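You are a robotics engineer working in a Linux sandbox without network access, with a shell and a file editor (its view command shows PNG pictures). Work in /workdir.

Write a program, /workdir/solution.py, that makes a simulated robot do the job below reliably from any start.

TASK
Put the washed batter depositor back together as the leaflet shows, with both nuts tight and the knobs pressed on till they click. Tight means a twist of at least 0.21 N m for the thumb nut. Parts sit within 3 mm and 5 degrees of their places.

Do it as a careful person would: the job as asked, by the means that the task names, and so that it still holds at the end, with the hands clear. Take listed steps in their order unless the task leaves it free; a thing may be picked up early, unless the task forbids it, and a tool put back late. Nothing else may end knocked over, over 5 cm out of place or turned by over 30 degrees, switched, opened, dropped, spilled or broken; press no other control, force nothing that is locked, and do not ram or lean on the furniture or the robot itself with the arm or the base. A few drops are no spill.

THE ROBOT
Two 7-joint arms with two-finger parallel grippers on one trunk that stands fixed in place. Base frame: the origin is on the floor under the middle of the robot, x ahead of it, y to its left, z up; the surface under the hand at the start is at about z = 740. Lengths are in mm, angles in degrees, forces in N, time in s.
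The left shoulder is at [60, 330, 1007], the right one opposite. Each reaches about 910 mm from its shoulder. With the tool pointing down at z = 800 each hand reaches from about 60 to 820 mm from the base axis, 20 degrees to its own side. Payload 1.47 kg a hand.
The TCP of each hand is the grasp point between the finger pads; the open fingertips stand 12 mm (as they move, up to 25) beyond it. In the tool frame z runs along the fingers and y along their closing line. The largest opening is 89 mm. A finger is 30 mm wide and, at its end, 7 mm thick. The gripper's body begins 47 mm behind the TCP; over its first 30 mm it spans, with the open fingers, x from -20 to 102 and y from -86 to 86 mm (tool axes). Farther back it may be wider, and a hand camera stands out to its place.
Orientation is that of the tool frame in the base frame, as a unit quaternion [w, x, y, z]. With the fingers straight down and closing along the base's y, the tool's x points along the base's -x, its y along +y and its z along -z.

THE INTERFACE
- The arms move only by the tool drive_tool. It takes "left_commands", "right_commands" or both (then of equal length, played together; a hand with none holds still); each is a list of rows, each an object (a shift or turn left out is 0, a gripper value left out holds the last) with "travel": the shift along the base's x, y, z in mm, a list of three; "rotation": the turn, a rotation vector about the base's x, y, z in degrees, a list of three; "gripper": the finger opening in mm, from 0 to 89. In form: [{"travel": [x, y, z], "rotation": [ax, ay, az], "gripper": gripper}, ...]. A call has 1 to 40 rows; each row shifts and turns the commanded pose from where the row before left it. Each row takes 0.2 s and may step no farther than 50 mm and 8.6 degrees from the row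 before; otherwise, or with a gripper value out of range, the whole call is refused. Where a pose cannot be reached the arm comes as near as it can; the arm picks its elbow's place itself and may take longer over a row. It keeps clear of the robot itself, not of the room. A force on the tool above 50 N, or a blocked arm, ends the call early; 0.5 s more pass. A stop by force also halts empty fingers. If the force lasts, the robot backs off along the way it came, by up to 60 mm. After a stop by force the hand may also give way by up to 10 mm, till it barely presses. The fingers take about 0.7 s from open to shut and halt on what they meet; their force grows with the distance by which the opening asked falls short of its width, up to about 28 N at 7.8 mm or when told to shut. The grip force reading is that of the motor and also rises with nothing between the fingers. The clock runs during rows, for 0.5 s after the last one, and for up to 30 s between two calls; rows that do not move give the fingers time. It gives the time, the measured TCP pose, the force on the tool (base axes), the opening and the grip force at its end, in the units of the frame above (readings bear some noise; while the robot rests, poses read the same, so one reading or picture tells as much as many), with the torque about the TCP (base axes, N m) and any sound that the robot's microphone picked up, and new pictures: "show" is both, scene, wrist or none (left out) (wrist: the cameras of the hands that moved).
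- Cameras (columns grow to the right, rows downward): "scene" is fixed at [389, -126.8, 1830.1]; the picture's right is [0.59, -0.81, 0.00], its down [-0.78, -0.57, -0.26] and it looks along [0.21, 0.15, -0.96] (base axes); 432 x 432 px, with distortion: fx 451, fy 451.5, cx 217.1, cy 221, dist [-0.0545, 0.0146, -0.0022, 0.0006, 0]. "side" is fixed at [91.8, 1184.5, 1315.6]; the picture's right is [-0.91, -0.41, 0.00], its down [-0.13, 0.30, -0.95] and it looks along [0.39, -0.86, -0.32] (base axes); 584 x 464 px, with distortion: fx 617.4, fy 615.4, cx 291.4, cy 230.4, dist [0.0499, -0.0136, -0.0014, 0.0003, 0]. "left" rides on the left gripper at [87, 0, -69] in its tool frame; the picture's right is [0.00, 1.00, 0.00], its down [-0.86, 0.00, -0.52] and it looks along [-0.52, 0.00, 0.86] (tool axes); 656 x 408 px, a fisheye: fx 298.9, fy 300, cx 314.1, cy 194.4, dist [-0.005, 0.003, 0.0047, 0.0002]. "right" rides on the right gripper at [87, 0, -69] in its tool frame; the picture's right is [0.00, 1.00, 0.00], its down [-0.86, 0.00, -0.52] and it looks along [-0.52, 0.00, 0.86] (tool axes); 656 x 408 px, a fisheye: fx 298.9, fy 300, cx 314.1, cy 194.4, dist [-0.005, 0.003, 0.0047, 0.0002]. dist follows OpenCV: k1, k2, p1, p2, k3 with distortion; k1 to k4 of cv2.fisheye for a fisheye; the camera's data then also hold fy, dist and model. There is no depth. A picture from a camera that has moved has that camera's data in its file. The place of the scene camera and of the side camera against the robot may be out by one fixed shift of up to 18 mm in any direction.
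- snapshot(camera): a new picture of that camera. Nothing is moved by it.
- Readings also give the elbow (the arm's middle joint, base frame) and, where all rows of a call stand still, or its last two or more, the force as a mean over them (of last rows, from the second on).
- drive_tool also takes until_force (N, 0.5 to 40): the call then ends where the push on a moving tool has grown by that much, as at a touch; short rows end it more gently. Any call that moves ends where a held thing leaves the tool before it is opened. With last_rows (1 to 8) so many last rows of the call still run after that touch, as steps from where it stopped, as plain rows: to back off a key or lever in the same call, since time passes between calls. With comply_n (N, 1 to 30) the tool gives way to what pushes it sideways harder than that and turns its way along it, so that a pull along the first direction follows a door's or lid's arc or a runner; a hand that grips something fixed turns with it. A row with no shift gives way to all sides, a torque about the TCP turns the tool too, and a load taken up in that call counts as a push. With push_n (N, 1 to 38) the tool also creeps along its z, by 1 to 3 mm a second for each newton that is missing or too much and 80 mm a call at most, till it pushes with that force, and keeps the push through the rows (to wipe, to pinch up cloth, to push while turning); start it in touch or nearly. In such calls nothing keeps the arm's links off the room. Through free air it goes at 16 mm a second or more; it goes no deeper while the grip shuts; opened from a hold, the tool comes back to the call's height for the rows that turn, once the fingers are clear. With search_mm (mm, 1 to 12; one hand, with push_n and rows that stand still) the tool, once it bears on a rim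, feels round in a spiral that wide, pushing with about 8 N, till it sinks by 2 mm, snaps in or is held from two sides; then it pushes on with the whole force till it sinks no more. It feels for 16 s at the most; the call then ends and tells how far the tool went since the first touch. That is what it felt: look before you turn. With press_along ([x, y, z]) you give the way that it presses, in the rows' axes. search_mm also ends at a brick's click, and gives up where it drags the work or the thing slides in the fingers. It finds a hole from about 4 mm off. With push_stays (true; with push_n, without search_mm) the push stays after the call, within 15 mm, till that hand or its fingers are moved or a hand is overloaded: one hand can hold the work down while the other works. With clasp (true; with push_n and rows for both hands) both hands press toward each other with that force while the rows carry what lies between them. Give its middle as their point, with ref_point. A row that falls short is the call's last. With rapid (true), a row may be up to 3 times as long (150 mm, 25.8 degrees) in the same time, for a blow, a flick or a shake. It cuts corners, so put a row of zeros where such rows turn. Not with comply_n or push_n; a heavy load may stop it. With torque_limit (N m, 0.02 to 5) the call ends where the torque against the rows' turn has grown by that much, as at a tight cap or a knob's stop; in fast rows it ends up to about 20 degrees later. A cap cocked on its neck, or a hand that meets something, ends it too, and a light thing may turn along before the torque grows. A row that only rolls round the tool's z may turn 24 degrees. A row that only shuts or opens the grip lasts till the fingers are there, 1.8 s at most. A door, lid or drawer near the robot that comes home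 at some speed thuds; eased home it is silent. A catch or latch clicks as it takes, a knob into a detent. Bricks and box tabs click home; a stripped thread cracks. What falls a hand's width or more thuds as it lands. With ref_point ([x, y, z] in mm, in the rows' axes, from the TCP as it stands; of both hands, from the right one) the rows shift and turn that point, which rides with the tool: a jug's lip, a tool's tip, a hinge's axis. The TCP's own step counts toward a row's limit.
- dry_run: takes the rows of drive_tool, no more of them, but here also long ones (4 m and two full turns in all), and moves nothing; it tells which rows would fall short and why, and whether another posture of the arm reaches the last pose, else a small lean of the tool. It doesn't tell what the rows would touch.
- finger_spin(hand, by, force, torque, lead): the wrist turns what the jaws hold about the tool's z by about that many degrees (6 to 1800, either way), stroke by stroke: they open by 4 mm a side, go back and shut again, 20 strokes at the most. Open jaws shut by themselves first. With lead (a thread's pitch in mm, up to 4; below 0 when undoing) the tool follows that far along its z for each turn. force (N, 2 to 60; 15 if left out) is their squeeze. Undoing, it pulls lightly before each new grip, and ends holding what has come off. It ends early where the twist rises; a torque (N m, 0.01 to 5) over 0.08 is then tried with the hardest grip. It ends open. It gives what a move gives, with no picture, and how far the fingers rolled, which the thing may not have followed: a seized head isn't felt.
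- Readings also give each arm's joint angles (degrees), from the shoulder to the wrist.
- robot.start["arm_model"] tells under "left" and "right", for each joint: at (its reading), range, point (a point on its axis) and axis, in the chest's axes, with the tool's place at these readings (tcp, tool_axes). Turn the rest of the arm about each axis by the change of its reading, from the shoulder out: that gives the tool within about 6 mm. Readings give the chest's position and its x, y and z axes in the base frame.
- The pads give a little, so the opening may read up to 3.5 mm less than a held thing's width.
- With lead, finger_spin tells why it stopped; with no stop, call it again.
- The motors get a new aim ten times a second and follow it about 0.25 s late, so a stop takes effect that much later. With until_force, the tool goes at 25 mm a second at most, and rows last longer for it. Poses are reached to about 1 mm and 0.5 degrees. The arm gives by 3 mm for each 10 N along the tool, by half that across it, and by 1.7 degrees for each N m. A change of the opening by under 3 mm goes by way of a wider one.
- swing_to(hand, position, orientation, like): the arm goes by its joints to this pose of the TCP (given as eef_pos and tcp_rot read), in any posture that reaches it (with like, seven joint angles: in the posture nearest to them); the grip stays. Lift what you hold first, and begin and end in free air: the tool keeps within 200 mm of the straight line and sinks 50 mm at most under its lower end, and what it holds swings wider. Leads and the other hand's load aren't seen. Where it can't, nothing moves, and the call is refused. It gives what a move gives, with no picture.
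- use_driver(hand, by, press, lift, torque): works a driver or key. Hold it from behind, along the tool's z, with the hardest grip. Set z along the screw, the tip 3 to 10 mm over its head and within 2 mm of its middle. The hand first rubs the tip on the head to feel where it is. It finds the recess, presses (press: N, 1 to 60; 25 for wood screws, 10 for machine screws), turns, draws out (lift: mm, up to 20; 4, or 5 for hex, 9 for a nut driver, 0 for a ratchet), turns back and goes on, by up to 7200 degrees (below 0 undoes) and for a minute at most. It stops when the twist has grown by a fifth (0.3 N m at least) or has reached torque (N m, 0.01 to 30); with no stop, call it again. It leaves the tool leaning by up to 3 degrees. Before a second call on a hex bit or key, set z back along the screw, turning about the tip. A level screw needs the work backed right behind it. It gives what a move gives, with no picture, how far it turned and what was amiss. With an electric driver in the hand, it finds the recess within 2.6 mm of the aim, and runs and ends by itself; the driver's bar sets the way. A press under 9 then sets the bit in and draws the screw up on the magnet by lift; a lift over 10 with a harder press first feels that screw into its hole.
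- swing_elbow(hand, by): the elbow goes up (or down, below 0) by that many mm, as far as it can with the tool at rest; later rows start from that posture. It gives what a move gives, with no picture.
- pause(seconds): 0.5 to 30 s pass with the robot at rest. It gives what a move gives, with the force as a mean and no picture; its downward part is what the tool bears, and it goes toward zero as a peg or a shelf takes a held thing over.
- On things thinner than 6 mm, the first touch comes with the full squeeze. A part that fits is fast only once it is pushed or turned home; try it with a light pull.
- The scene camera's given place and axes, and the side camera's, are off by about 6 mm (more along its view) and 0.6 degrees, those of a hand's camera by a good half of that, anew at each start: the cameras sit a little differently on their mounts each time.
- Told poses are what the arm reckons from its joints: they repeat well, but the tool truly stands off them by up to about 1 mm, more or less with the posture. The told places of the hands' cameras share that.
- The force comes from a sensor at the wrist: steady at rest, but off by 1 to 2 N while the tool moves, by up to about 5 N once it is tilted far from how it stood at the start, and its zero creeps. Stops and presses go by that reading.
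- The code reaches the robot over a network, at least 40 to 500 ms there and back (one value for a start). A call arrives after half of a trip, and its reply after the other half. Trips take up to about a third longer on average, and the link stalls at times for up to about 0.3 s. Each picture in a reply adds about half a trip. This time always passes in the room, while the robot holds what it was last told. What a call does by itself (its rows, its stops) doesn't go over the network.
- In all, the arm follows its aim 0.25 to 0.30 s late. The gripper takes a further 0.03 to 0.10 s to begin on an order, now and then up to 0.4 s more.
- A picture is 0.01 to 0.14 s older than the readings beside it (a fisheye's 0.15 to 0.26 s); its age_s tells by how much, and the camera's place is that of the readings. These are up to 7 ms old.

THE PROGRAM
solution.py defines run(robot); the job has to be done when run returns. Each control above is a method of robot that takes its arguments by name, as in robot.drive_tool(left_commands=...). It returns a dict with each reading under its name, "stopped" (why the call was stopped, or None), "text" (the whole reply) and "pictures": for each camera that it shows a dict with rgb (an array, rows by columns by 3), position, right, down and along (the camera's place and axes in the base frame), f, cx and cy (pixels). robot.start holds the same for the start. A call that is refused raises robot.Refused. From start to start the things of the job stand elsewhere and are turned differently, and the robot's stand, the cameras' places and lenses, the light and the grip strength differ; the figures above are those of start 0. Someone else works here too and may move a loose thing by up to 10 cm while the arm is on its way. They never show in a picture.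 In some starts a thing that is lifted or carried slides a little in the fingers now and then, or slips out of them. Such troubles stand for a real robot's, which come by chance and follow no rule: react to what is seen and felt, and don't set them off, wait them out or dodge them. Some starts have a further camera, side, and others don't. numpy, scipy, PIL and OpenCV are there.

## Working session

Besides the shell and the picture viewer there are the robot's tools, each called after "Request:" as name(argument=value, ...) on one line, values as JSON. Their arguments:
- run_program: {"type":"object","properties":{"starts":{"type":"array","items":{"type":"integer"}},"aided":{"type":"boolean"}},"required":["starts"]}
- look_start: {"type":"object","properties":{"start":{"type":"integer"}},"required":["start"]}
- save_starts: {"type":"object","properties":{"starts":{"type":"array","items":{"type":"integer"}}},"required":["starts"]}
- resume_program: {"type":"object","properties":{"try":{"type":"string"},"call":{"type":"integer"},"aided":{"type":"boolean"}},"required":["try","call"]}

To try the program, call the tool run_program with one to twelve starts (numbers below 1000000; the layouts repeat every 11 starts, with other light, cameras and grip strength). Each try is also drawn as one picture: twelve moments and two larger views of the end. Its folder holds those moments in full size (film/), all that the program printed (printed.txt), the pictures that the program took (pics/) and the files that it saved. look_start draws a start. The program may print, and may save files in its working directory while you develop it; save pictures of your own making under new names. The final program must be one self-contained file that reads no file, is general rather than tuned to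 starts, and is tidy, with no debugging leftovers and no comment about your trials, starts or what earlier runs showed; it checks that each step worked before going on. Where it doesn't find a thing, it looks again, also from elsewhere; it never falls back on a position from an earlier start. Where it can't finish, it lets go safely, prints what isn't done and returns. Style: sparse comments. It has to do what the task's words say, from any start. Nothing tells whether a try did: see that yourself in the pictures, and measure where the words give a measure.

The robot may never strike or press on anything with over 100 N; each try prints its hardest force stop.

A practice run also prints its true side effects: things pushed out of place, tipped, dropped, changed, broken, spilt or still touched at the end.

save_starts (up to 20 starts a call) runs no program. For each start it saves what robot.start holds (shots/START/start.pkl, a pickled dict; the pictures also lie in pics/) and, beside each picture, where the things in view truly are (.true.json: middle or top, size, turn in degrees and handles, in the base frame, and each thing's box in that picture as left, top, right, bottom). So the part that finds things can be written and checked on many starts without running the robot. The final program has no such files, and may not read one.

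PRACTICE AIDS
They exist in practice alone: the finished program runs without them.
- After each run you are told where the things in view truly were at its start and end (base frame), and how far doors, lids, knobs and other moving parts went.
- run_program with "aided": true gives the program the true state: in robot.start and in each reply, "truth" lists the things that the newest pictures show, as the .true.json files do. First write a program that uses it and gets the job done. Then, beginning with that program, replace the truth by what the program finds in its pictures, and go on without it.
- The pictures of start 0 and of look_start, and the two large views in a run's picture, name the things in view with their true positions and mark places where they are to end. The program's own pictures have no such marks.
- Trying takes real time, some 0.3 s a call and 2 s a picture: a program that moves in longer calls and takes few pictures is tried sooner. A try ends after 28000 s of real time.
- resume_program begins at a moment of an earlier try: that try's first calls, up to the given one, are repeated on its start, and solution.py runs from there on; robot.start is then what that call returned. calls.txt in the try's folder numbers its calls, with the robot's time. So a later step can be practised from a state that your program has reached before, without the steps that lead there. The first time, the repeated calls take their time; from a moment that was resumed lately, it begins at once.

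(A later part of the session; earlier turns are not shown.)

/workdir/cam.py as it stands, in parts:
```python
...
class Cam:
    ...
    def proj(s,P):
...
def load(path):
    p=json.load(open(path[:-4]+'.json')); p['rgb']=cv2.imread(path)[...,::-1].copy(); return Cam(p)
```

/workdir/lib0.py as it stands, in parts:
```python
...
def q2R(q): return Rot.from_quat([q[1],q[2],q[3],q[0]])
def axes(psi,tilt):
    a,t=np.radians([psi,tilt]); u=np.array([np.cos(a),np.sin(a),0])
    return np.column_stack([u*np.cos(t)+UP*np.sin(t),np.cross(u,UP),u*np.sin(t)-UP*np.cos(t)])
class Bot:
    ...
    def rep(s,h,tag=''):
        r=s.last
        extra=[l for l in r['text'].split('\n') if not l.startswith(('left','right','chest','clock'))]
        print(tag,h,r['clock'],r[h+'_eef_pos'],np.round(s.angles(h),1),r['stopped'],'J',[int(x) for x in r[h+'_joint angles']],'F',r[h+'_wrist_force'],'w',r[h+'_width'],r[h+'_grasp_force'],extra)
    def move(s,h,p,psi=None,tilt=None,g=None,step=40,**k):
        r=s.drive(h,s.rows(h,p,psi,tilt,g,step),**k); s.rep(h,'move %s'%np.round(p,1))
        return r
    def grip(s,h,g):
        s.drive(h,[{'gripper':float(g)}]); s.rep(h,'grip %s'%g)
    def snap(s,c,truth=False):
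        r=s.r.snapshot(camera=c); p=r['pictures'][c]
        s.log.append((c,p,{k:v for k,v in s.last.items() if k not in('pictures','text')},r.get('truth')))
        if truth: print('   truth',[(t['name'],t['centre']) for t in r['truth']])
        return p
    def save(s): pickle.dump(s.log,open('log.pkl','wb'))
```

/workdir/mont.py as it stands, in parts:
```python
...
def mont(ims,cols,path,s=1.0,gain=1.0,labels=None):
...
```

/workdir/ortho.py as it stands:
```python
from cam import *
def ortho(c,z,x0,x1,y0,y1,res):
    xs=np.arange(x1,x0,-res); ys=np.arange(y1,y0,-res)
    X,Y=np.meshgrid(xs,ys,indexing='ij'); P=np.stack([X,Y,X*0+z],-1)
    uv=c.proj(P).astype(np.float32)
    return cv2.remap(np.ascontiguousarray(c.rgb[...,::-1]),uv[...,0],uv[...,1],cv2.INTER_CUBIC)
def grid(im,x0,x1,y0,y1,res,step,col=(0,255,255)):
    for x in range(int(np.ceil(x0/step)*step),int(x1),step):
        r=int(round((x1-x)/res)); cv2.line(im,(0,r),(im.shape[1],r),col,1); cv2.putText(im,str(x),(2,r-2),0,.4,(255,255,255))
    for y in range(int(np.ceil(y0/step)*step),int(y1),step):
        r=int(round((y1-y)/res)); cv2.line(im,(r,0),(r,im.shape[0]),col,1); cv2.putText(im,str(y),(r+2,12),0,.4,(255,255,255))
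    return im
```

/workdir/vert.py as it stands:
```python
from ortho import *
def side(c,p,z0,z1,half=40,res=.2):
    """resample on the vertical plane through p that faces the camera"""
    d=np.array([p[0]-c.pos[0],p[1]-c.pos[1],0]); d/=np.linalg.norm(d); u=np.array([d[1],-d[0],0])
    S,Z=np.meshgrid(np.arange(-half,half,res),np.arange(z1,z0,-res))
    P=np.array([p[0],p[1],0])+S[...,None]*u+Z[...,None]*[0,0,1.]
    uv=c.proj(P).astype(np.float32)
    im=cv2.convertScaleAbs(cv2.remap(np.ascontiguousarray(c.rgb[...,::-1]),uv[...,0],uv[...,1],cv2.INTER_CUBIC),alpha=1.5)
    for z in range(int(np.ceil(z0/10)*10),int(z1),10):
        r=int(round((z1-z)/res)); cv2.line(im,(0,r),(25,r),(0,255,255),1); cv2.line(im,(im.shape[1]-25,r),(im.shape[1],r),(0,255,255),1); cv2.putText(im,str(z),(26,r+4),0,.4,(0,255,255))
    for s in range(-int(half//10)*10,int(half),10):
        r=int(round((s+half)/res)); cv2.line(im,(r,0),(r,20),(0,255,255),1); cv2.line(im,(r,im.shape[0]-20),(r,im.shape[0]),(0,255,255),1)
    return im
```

View /workdir/v/a.png

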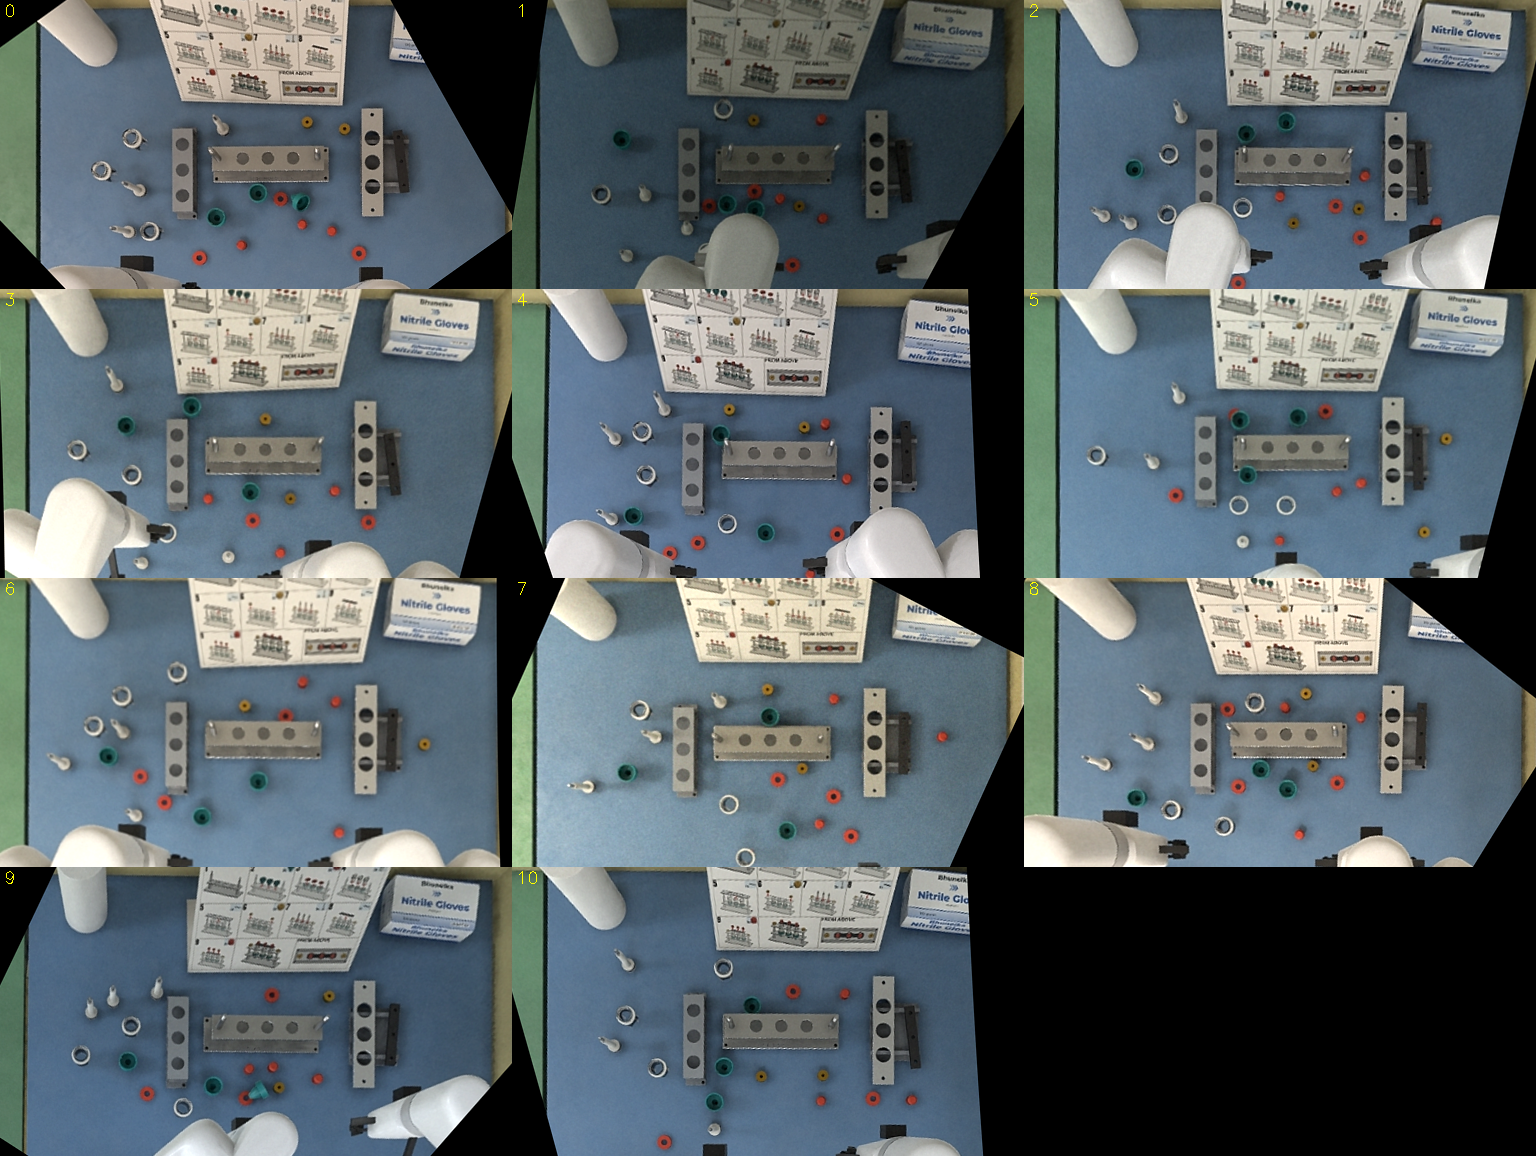

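Request:
run_program(starts=[3], aided=true)

```text
start 3: the program ran to its end; ended at 28 s after 24 calls; force stops 0; side effects: none; picture: runs/005_start3/film.png
truly, at the start (base frame, mm): nozzle middle [578.0, -95.0, 768.0], turned 97.0 degrees; seal ring middle [513.0, -103.0, 743.0], turned 115.0 degrees; barrel middle [683.0, 338.0, 772.0], turned 109.0 degrees; piston middle [417.0, -39.0, 792.0], turned -129.0 degrees; nozzle middle [795.0, 53.0, 762.0], turned -32.0 degrees; seal ring middle [508.0, -405.0, 743.0], turned 140.0 degrees; barrel middle [620.0, 202.0, 772.0], turned 176.0 degrees; piston middle [402.0, 183.0, 792.0], turned 89.0 degrees; nozzle middle [747.0, 218.0, 762.0], turned 160.0 degrees; seal ring middle [593.0, -101.0, 743.0], turned 180.0 degrees; barrel middle [475.0, 115.0, 772.0], turned 138.0 degrees; piston middle [860.0, 248.0, 792.0], turned 113.0 degrees; clamp plate middle [678.0, -392.0, 760.0], turned 0.0 degrees; push bar middle [654.0, -462.0, 760.0], turned 7.0 degrees; knob middle [568.0, 13.0, 750.0], turned -173.0 degrees; knob middle [588.0, -316.0, 750.0], turned -19.0 degrees
truly, at the end (base frame, mm): nozzle middle [578.0, -95.0, 768.0], turned 97.0 degrees; seal ring middle [513.0, -103.0, 743.0], turned 115.0 degrees; barrel middle [683.0, 338.0, 772.0], turned 109.0 degrees; piston middle [417.0, -39.0, 792.0], turned -129.0 degrees; nozzle middle [795.0, 53.0, 762.0], turned -32.0 degrees; seal ring middle [508.0, -405.0, 743.0], turned 140.0 degrees; barrel middle [620.0, 202.0, 772.0], turned 176.0 degrees; piston middle [402.0, 183.0, 792.0], turned 89.0 degrees; nozzle middle [747.0, 218.0, 762.0], turned 160.0 degrees; seal ring middle [593.0, -101.0, 743.0], turned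 180.0 degrees; barrel middle [475.0, 115.0, 772.0], turned 138.0 degrees; piston middle [860.0, 248.0, 792.0], turned 113.0 degrees; clamp plate middle [678.0, -392.0, 760.0], turned 0.0 degrees; push bar middle [654.0, -462.0, 760.0], turned 7.0 degrees; knob middle [568.0, 13.0, 750.0], turned -173.0 degrees; knob middle [588.0, -316.0, 750.0], turned -19.0 degrees
move [ 420  400 1050] left 3.1 [420.2, 401.2, 1049.8] [-89.8   0.2] None J [33, -27, -35, 124, -15, 79, -86] F [-0.2, 0.2, -0.1] w 88.8 0.0 []
move [480 -60 980] right 5.0 [480.4, -60.2, 980.2] [1.802e+02 1.000e-01] None J [65, 6, -34, 108, 3, 66, -150] F [0.5, 0.1, 0.5] w 88.8 0.1 []
move [ 420  400 1000] left 6.1 [420.2, 400.1, 1000.0] [-89.8   0.1] None J [32, -27, -37, 131, -16, 71, -86] F [0.1, 0.0, 0.4] w 88.8 0.1 []
move [470 330 930] left 9.2 [470.7, 330.7, 930.4] [-180.    -0.6] None J [59, -16, -56, 132, -16, 57, -166] F [0.2, 0.2, 0.1] w 88.8 0.1 []
move [480 200 960] left 11.8 [479.4, 202.4, 959.1] [-233.7  -43.4] None J [91, -102, -72, 147, -85, 66, -175] F [-0.2, -0.5, 0.7] w 88.8 0.1 []
move [520   0 930] right 15.3 [519.4, 0.6, 930.9] [90.  -0.2] None J [71, 25, -42, 96, 18, 65, -66] F [0.1, 0.3, 0.1] w 88.8 0.0 []
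grip 89 right 16.2 [519.4, -0.0, 930.4] [89.8 -0.2] None J [71, 25, -42, 96, 18, 65, -66] F [0.2, 0.0, -0.1] w 88.8 0.1 []
grip 60 right 18.1 [519.4, -0.0, 930.5] [89.8 -0.2] None J [71, 25, -42, 96, 18, 65, -66] F [0.3, 0.0, 0.0] w 60.0 0.1 []
grip 46 right 19.7 [519.4, -0.0, 930.5] [89.8 -0.2] None J [71, 25, -42, 96, 18, 65, -66] F [0.4, -0.1, 0.1] w 46.0 0.0 []
grip 24 right 21.4 [519.4, -0.0, 930.5] [89.8 -0.2] None J [71, 25, -42, 96, 18, 65, -66] F [0.2, 0.0, 0.0] w 24.0 0.0 []
grip 0 right 23.1 [519.4, -0.0, 930.5] [89.8 -0.2] None J [71, 25, -42, 96, 18, 65, -66] F [0.2, 0.1, 0.0] w 0.0 22.9 []
move [520   0 930] right 27.2 [519.9, -0.1, 930.7] [-20.1   0.3] None J [84, 34, -61, 95, 32, 69, 35] F [-0.1, -0.1, 0.0] w 45.6 0.0 []
```

```bash
cd /workdir; python3 - <<'E'
from vert import *; from mont import *
from lib0 import q2R
L=pickle.load(open('runs/005_start3/log.pkl','rb'))
ims=[]
def plane(c,r,ax,off,rng=((-100,100),(-110,40)),res=.3):
    R=q2R(r['right_tcp_rot']).as_matrix(); t=np.array(r['right_eef_pos'])
    S,Z=np.meshgrid(np.arange(*rng[0],res),np.arange(*rng[1],res))
    P=np.stack([S*0+off,S,Z],-1) if ax=='x' else np.stack([S,S*0+off,Z],-1)
    uv=c.proj(P@R.T+t).astype(np.float32)
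    im=cv2.convertScaleAbs(cv2.remap(np.ascontiguousarray(c.rgb[...,::-1]),uv[...,0],uv[...,1],cv2.INTER_CUBIC),alpha=1.5)
    for s in range(rng[0][0],rng[0][1],10): cv2.line(im,(int((s-rng[0][0])/res),0),(int((s-rng[0][0])/res),2000),(0,255,255) if s%50==0 else (0,110,0),1)
    for s in range(rng[1][0],rng[1][1],10): cv2.line(im,(0,int((s-rng[1][0])/res)),(2000,int((s-rng[1][0])/res)),(0,255,255) if s%50==0 else (0,110,0),1)
    return im
for i in (1,5,7,9):
    c,p,r,t=L[i]; ims.append(plane(Cam(p),r,'x',15))
c,p,r,t=L[11]; ims.append(plane(Cam(p),r,'y',0,((-80,120),(-110,40))))
ims.append(p['rgb'][::-1,::-1,::-1])
mont(ims,2,'v/a.png')
ims=[L[i][1]['rgb'][170:,:,::-1] for i in (2,6,8)]
mont(ims,1,'v/b.png',2.2,2)
E
```

```text
(no output)
```

View /workdir/v/a.png

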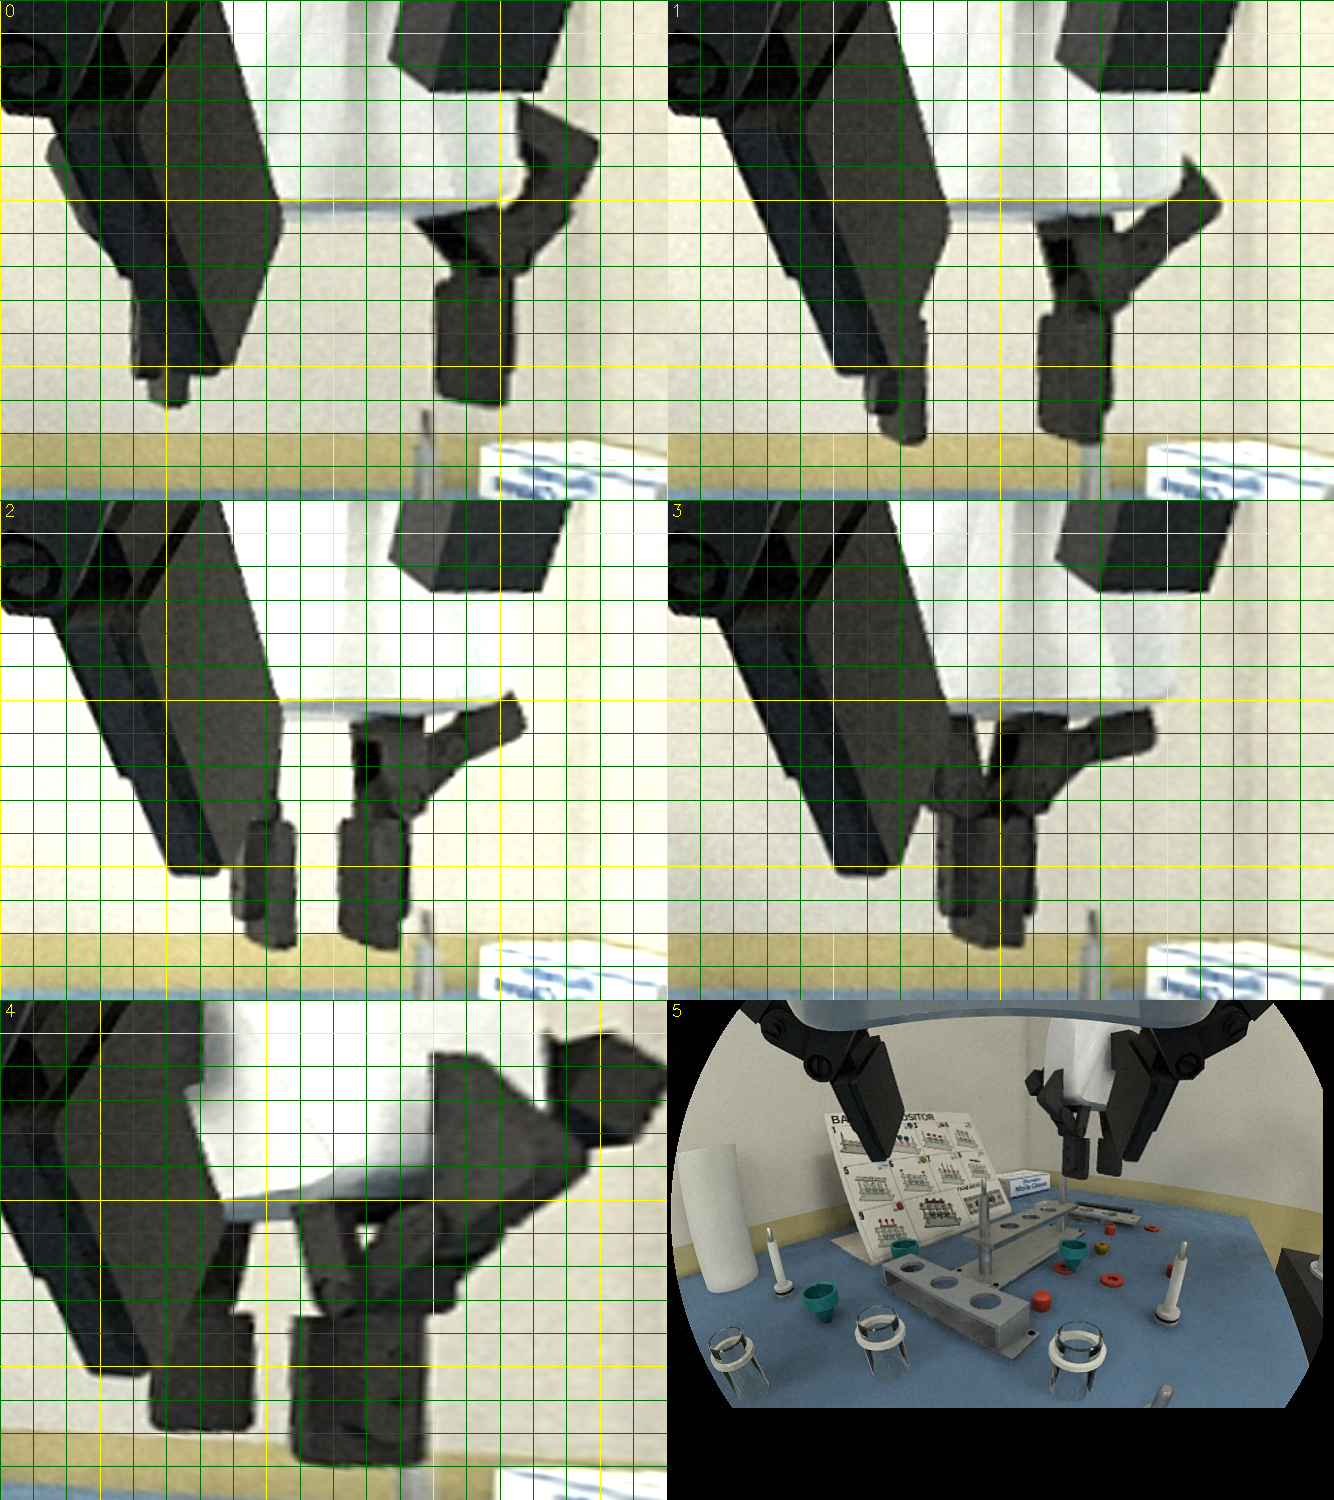

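View /workdir/v/b.png

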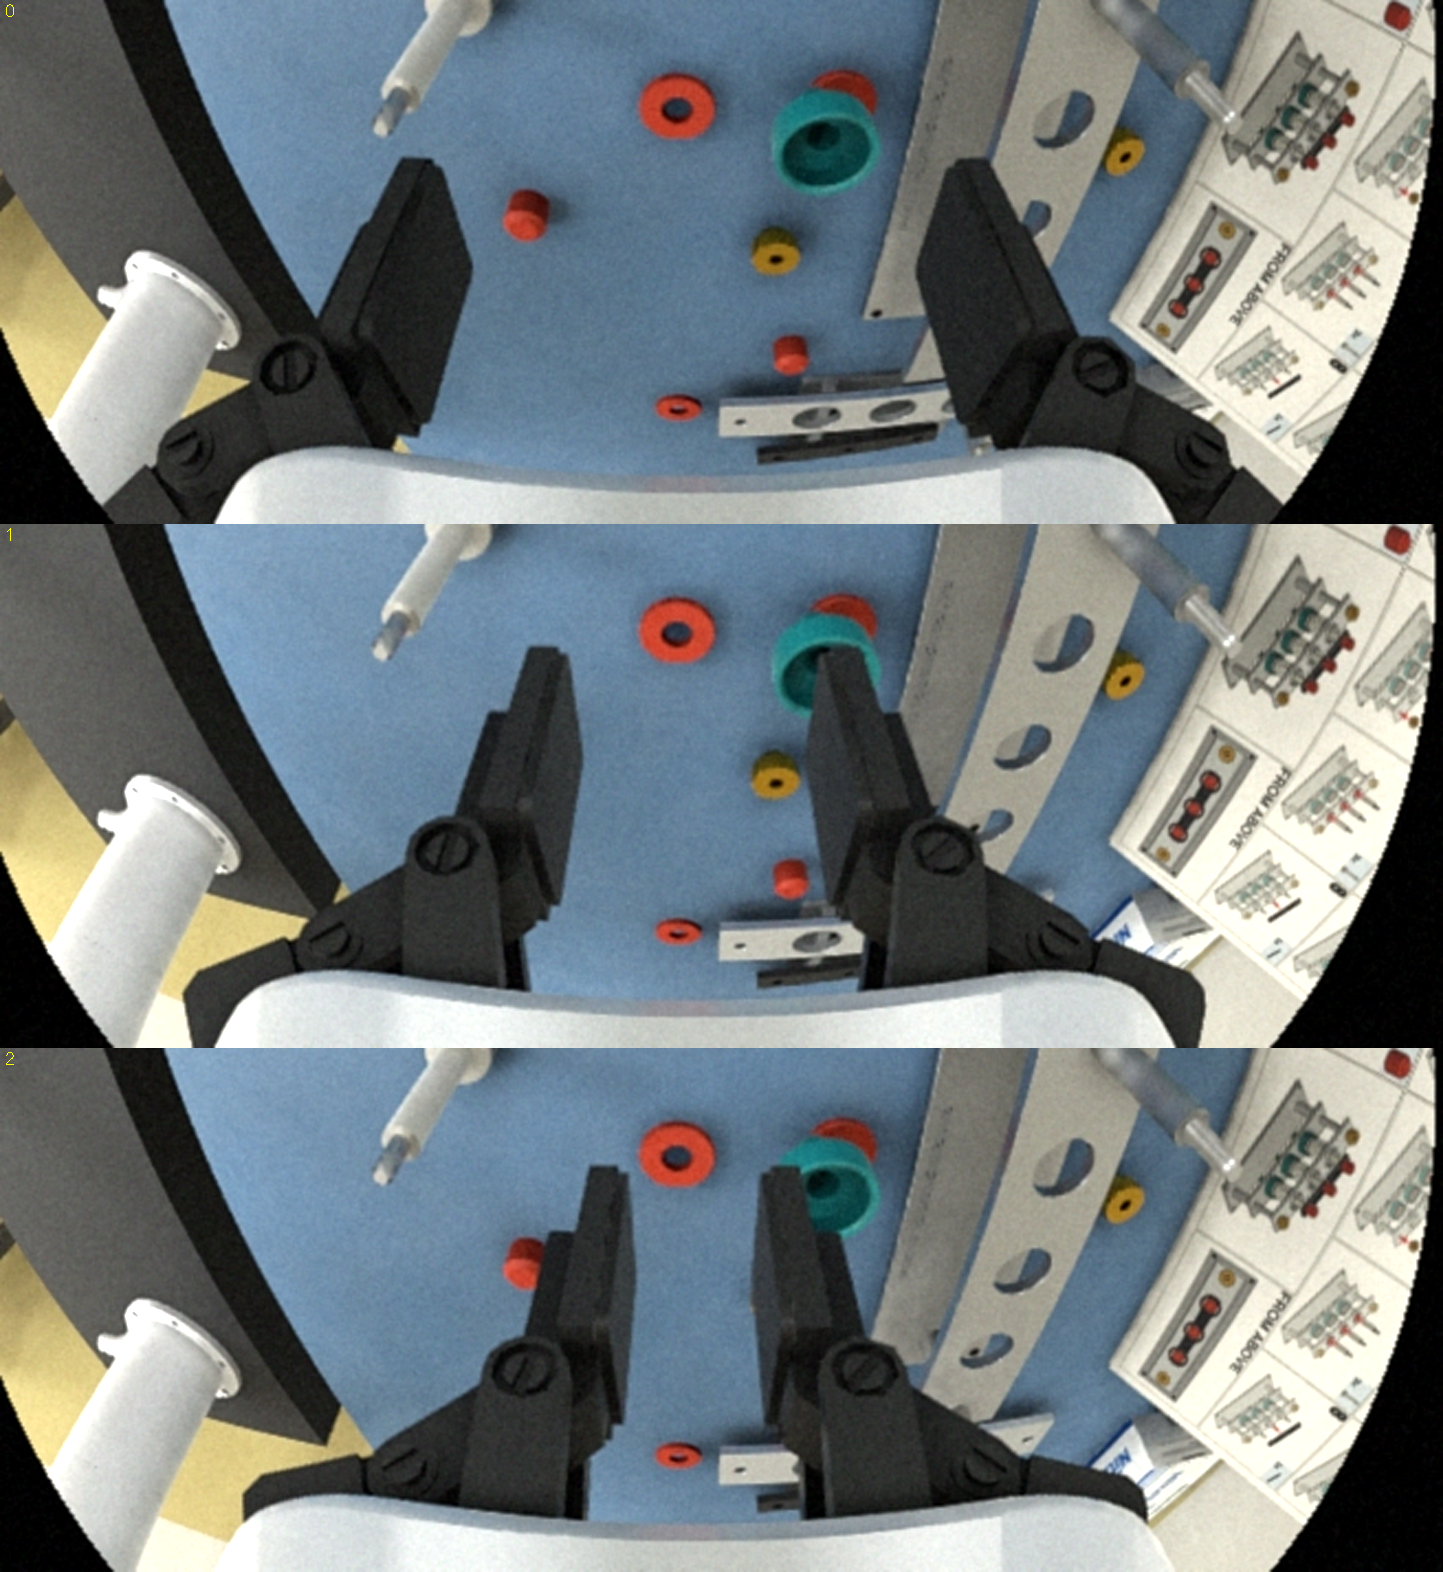

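```bash
cd /workdir; python3 - <<'E'
import pickle
for i in range(11):
    d=pickle.load(open(f'shots/{i}/start.pkl','rb')); print(i,d['right_joint angles'],d['right_elbow'],d['left_joint angles'],d['left_elbow'])
E
sed -i "s/,'F',r\[h+'_wrist_force'\]/,'E',[int(x) for x in r[h+'_elbow']],'F',r[h+'_wrist_force']/" lib0.py
cat > e1.py <<'E'
def over(c,psi,tilt):
    return np.array(c,float)-axes(psi,tilt)@np.array([87,0,-69.])
def run(robot):
    b=Bot(robot)
    yc=[t for t in robot.start['truth'] if t['name']=='clamp plate'][0]['centre'][1]+264
    b.move('left',[420,480,1050],-30,0)
    for h,s in (('right',1),('left',-1)):
        y=np.clip(yc,-400,30) if s>0 else np.clip(yc,-30,400)
        b.move(h,[520,y-s*60,1000],s*150,0); b.snap(h)
        b.move(h,[560,y-s*40,980],s*100,10); b.snap(h)
        b.move(h,[620,y-s*40,980],s*45,30); b.snap(h)
        b.move(h,[630,y,960],0,31); b.snap(h)
        b.move(h,[640,y-s*20,950],-s*30,10); b.snap(h)
        b.move(h,[620,y-s*20,950],-s*80,0); b.snap(h)
        b.move(h,[640,y-s*90,930],0,20); b.snap(h)
        b.move(h,[470,y-s*160,940],s*20,0); b.snap(h)
        for g in (60,30):
            b.grip(h,g); b.snap(h)
        if s>0: b.move(h,[520,yc-330,1050],20,0,g=89)
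    b.save()
E
cat lib0.py e1.py > solution.py
```

```text
0 [63.3, -34.8, -24.9, 121.6, -13.9, 90.6, -137.8] [22.0, -454.2, 1275.0] [60.4, -25.6, -21.7, 112.2, -9.2, 91.7, -139.7] [36.1, 410.9, 1292.0]
1 [35.9, -10.6, 3.3, 110.6, 0.6, 80.0, -140.9] [56.0, -329.0, 1304.9] [49.5, -35.5, -26.6, 121.3, -15.2, 91.2, -153.0] [-7.9, 446.2, 1272.9]
2 [41.9, -12.5, -3.5, 105.3, -0.8, 87.3, -141.5] [52.9, -341.1, 1304.1] [54.4, -27.2, -28.8, 119.8, -12.7, 84.6, -150.4] [26.0, 420.0, 1288.9]
3 [64.6, -30.2, -25.0, 116.3, -12.4, 91.6, -137.8] [34.0, -435.9, 1283.9] [63.0, -13.9, -33.1, 114.8, -7.6, 77.2, -147.6] [73.1, 368.0, 1301.9]
4 [64.7, -27.2, -24.8, 114.2, -11.1, 90.8, -137.8] [41.0, -422.1, 1289.0] [52.0, -31.5, -17.4, 120.1, -9.0, 90.2, -143.0] [3.7, 427.0, 1283.0]
5 [47.6, -15.7, -10.1, 102.7, -2.7, 92.7, -142.2] [46.9, -358.0, 1302.9] [50.0, -28.4, -15.4, 118.6, -7.3, 89.1, -143.6] [9.9, 411.9, 1288.8]
6 [64.0, -32.1, -24.6, 116.2, -12.8, 93.4, -138.1] [28.9, -443.1, 1281.2] [60.4, -30.2, -22.3, 115.5, -11.0, 92.7, -139.6] [24.8, 431.1, 1284.9]
7 [58.0, -21.7, -19.7, 117.5, -7.2, 83.1, -139.5] [42.1, -392.0, 1298.1] [70.4, -28.3, -29.5, 118.5, -13.4, 86.7, -135.1] [51.0, 432.1, 1286.9]
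8 [54.3, -19.5, -16.2, 110.3, -5.3, 88.5, -140.9] [42.1, -379.9, 1300.2] [86.6, -41.4, -43.6, 108.9, -27.9, 102.1, -135.2] [87.1, 497.0, 1251.9]
9 [42.7, -12.6, -3.9, 109.5, -0.8, 83.0, -141.1] [53.0, -340.8, 1303.9] [76.4, -46.2, -29.2, 116.9, -21.5, 104.5, -130.1] [42.8, 511.0, 1242.8]
10 [47.7, -17.0, -10.1, 117.1, -3.0, 79.6, -141.4] [41.8, -363.0, 1302.1] [62.4, -32.5, -24.2, 119.6, -12.6, 90.6, -138.4] [25.0, 444.0, 1280.1]
```

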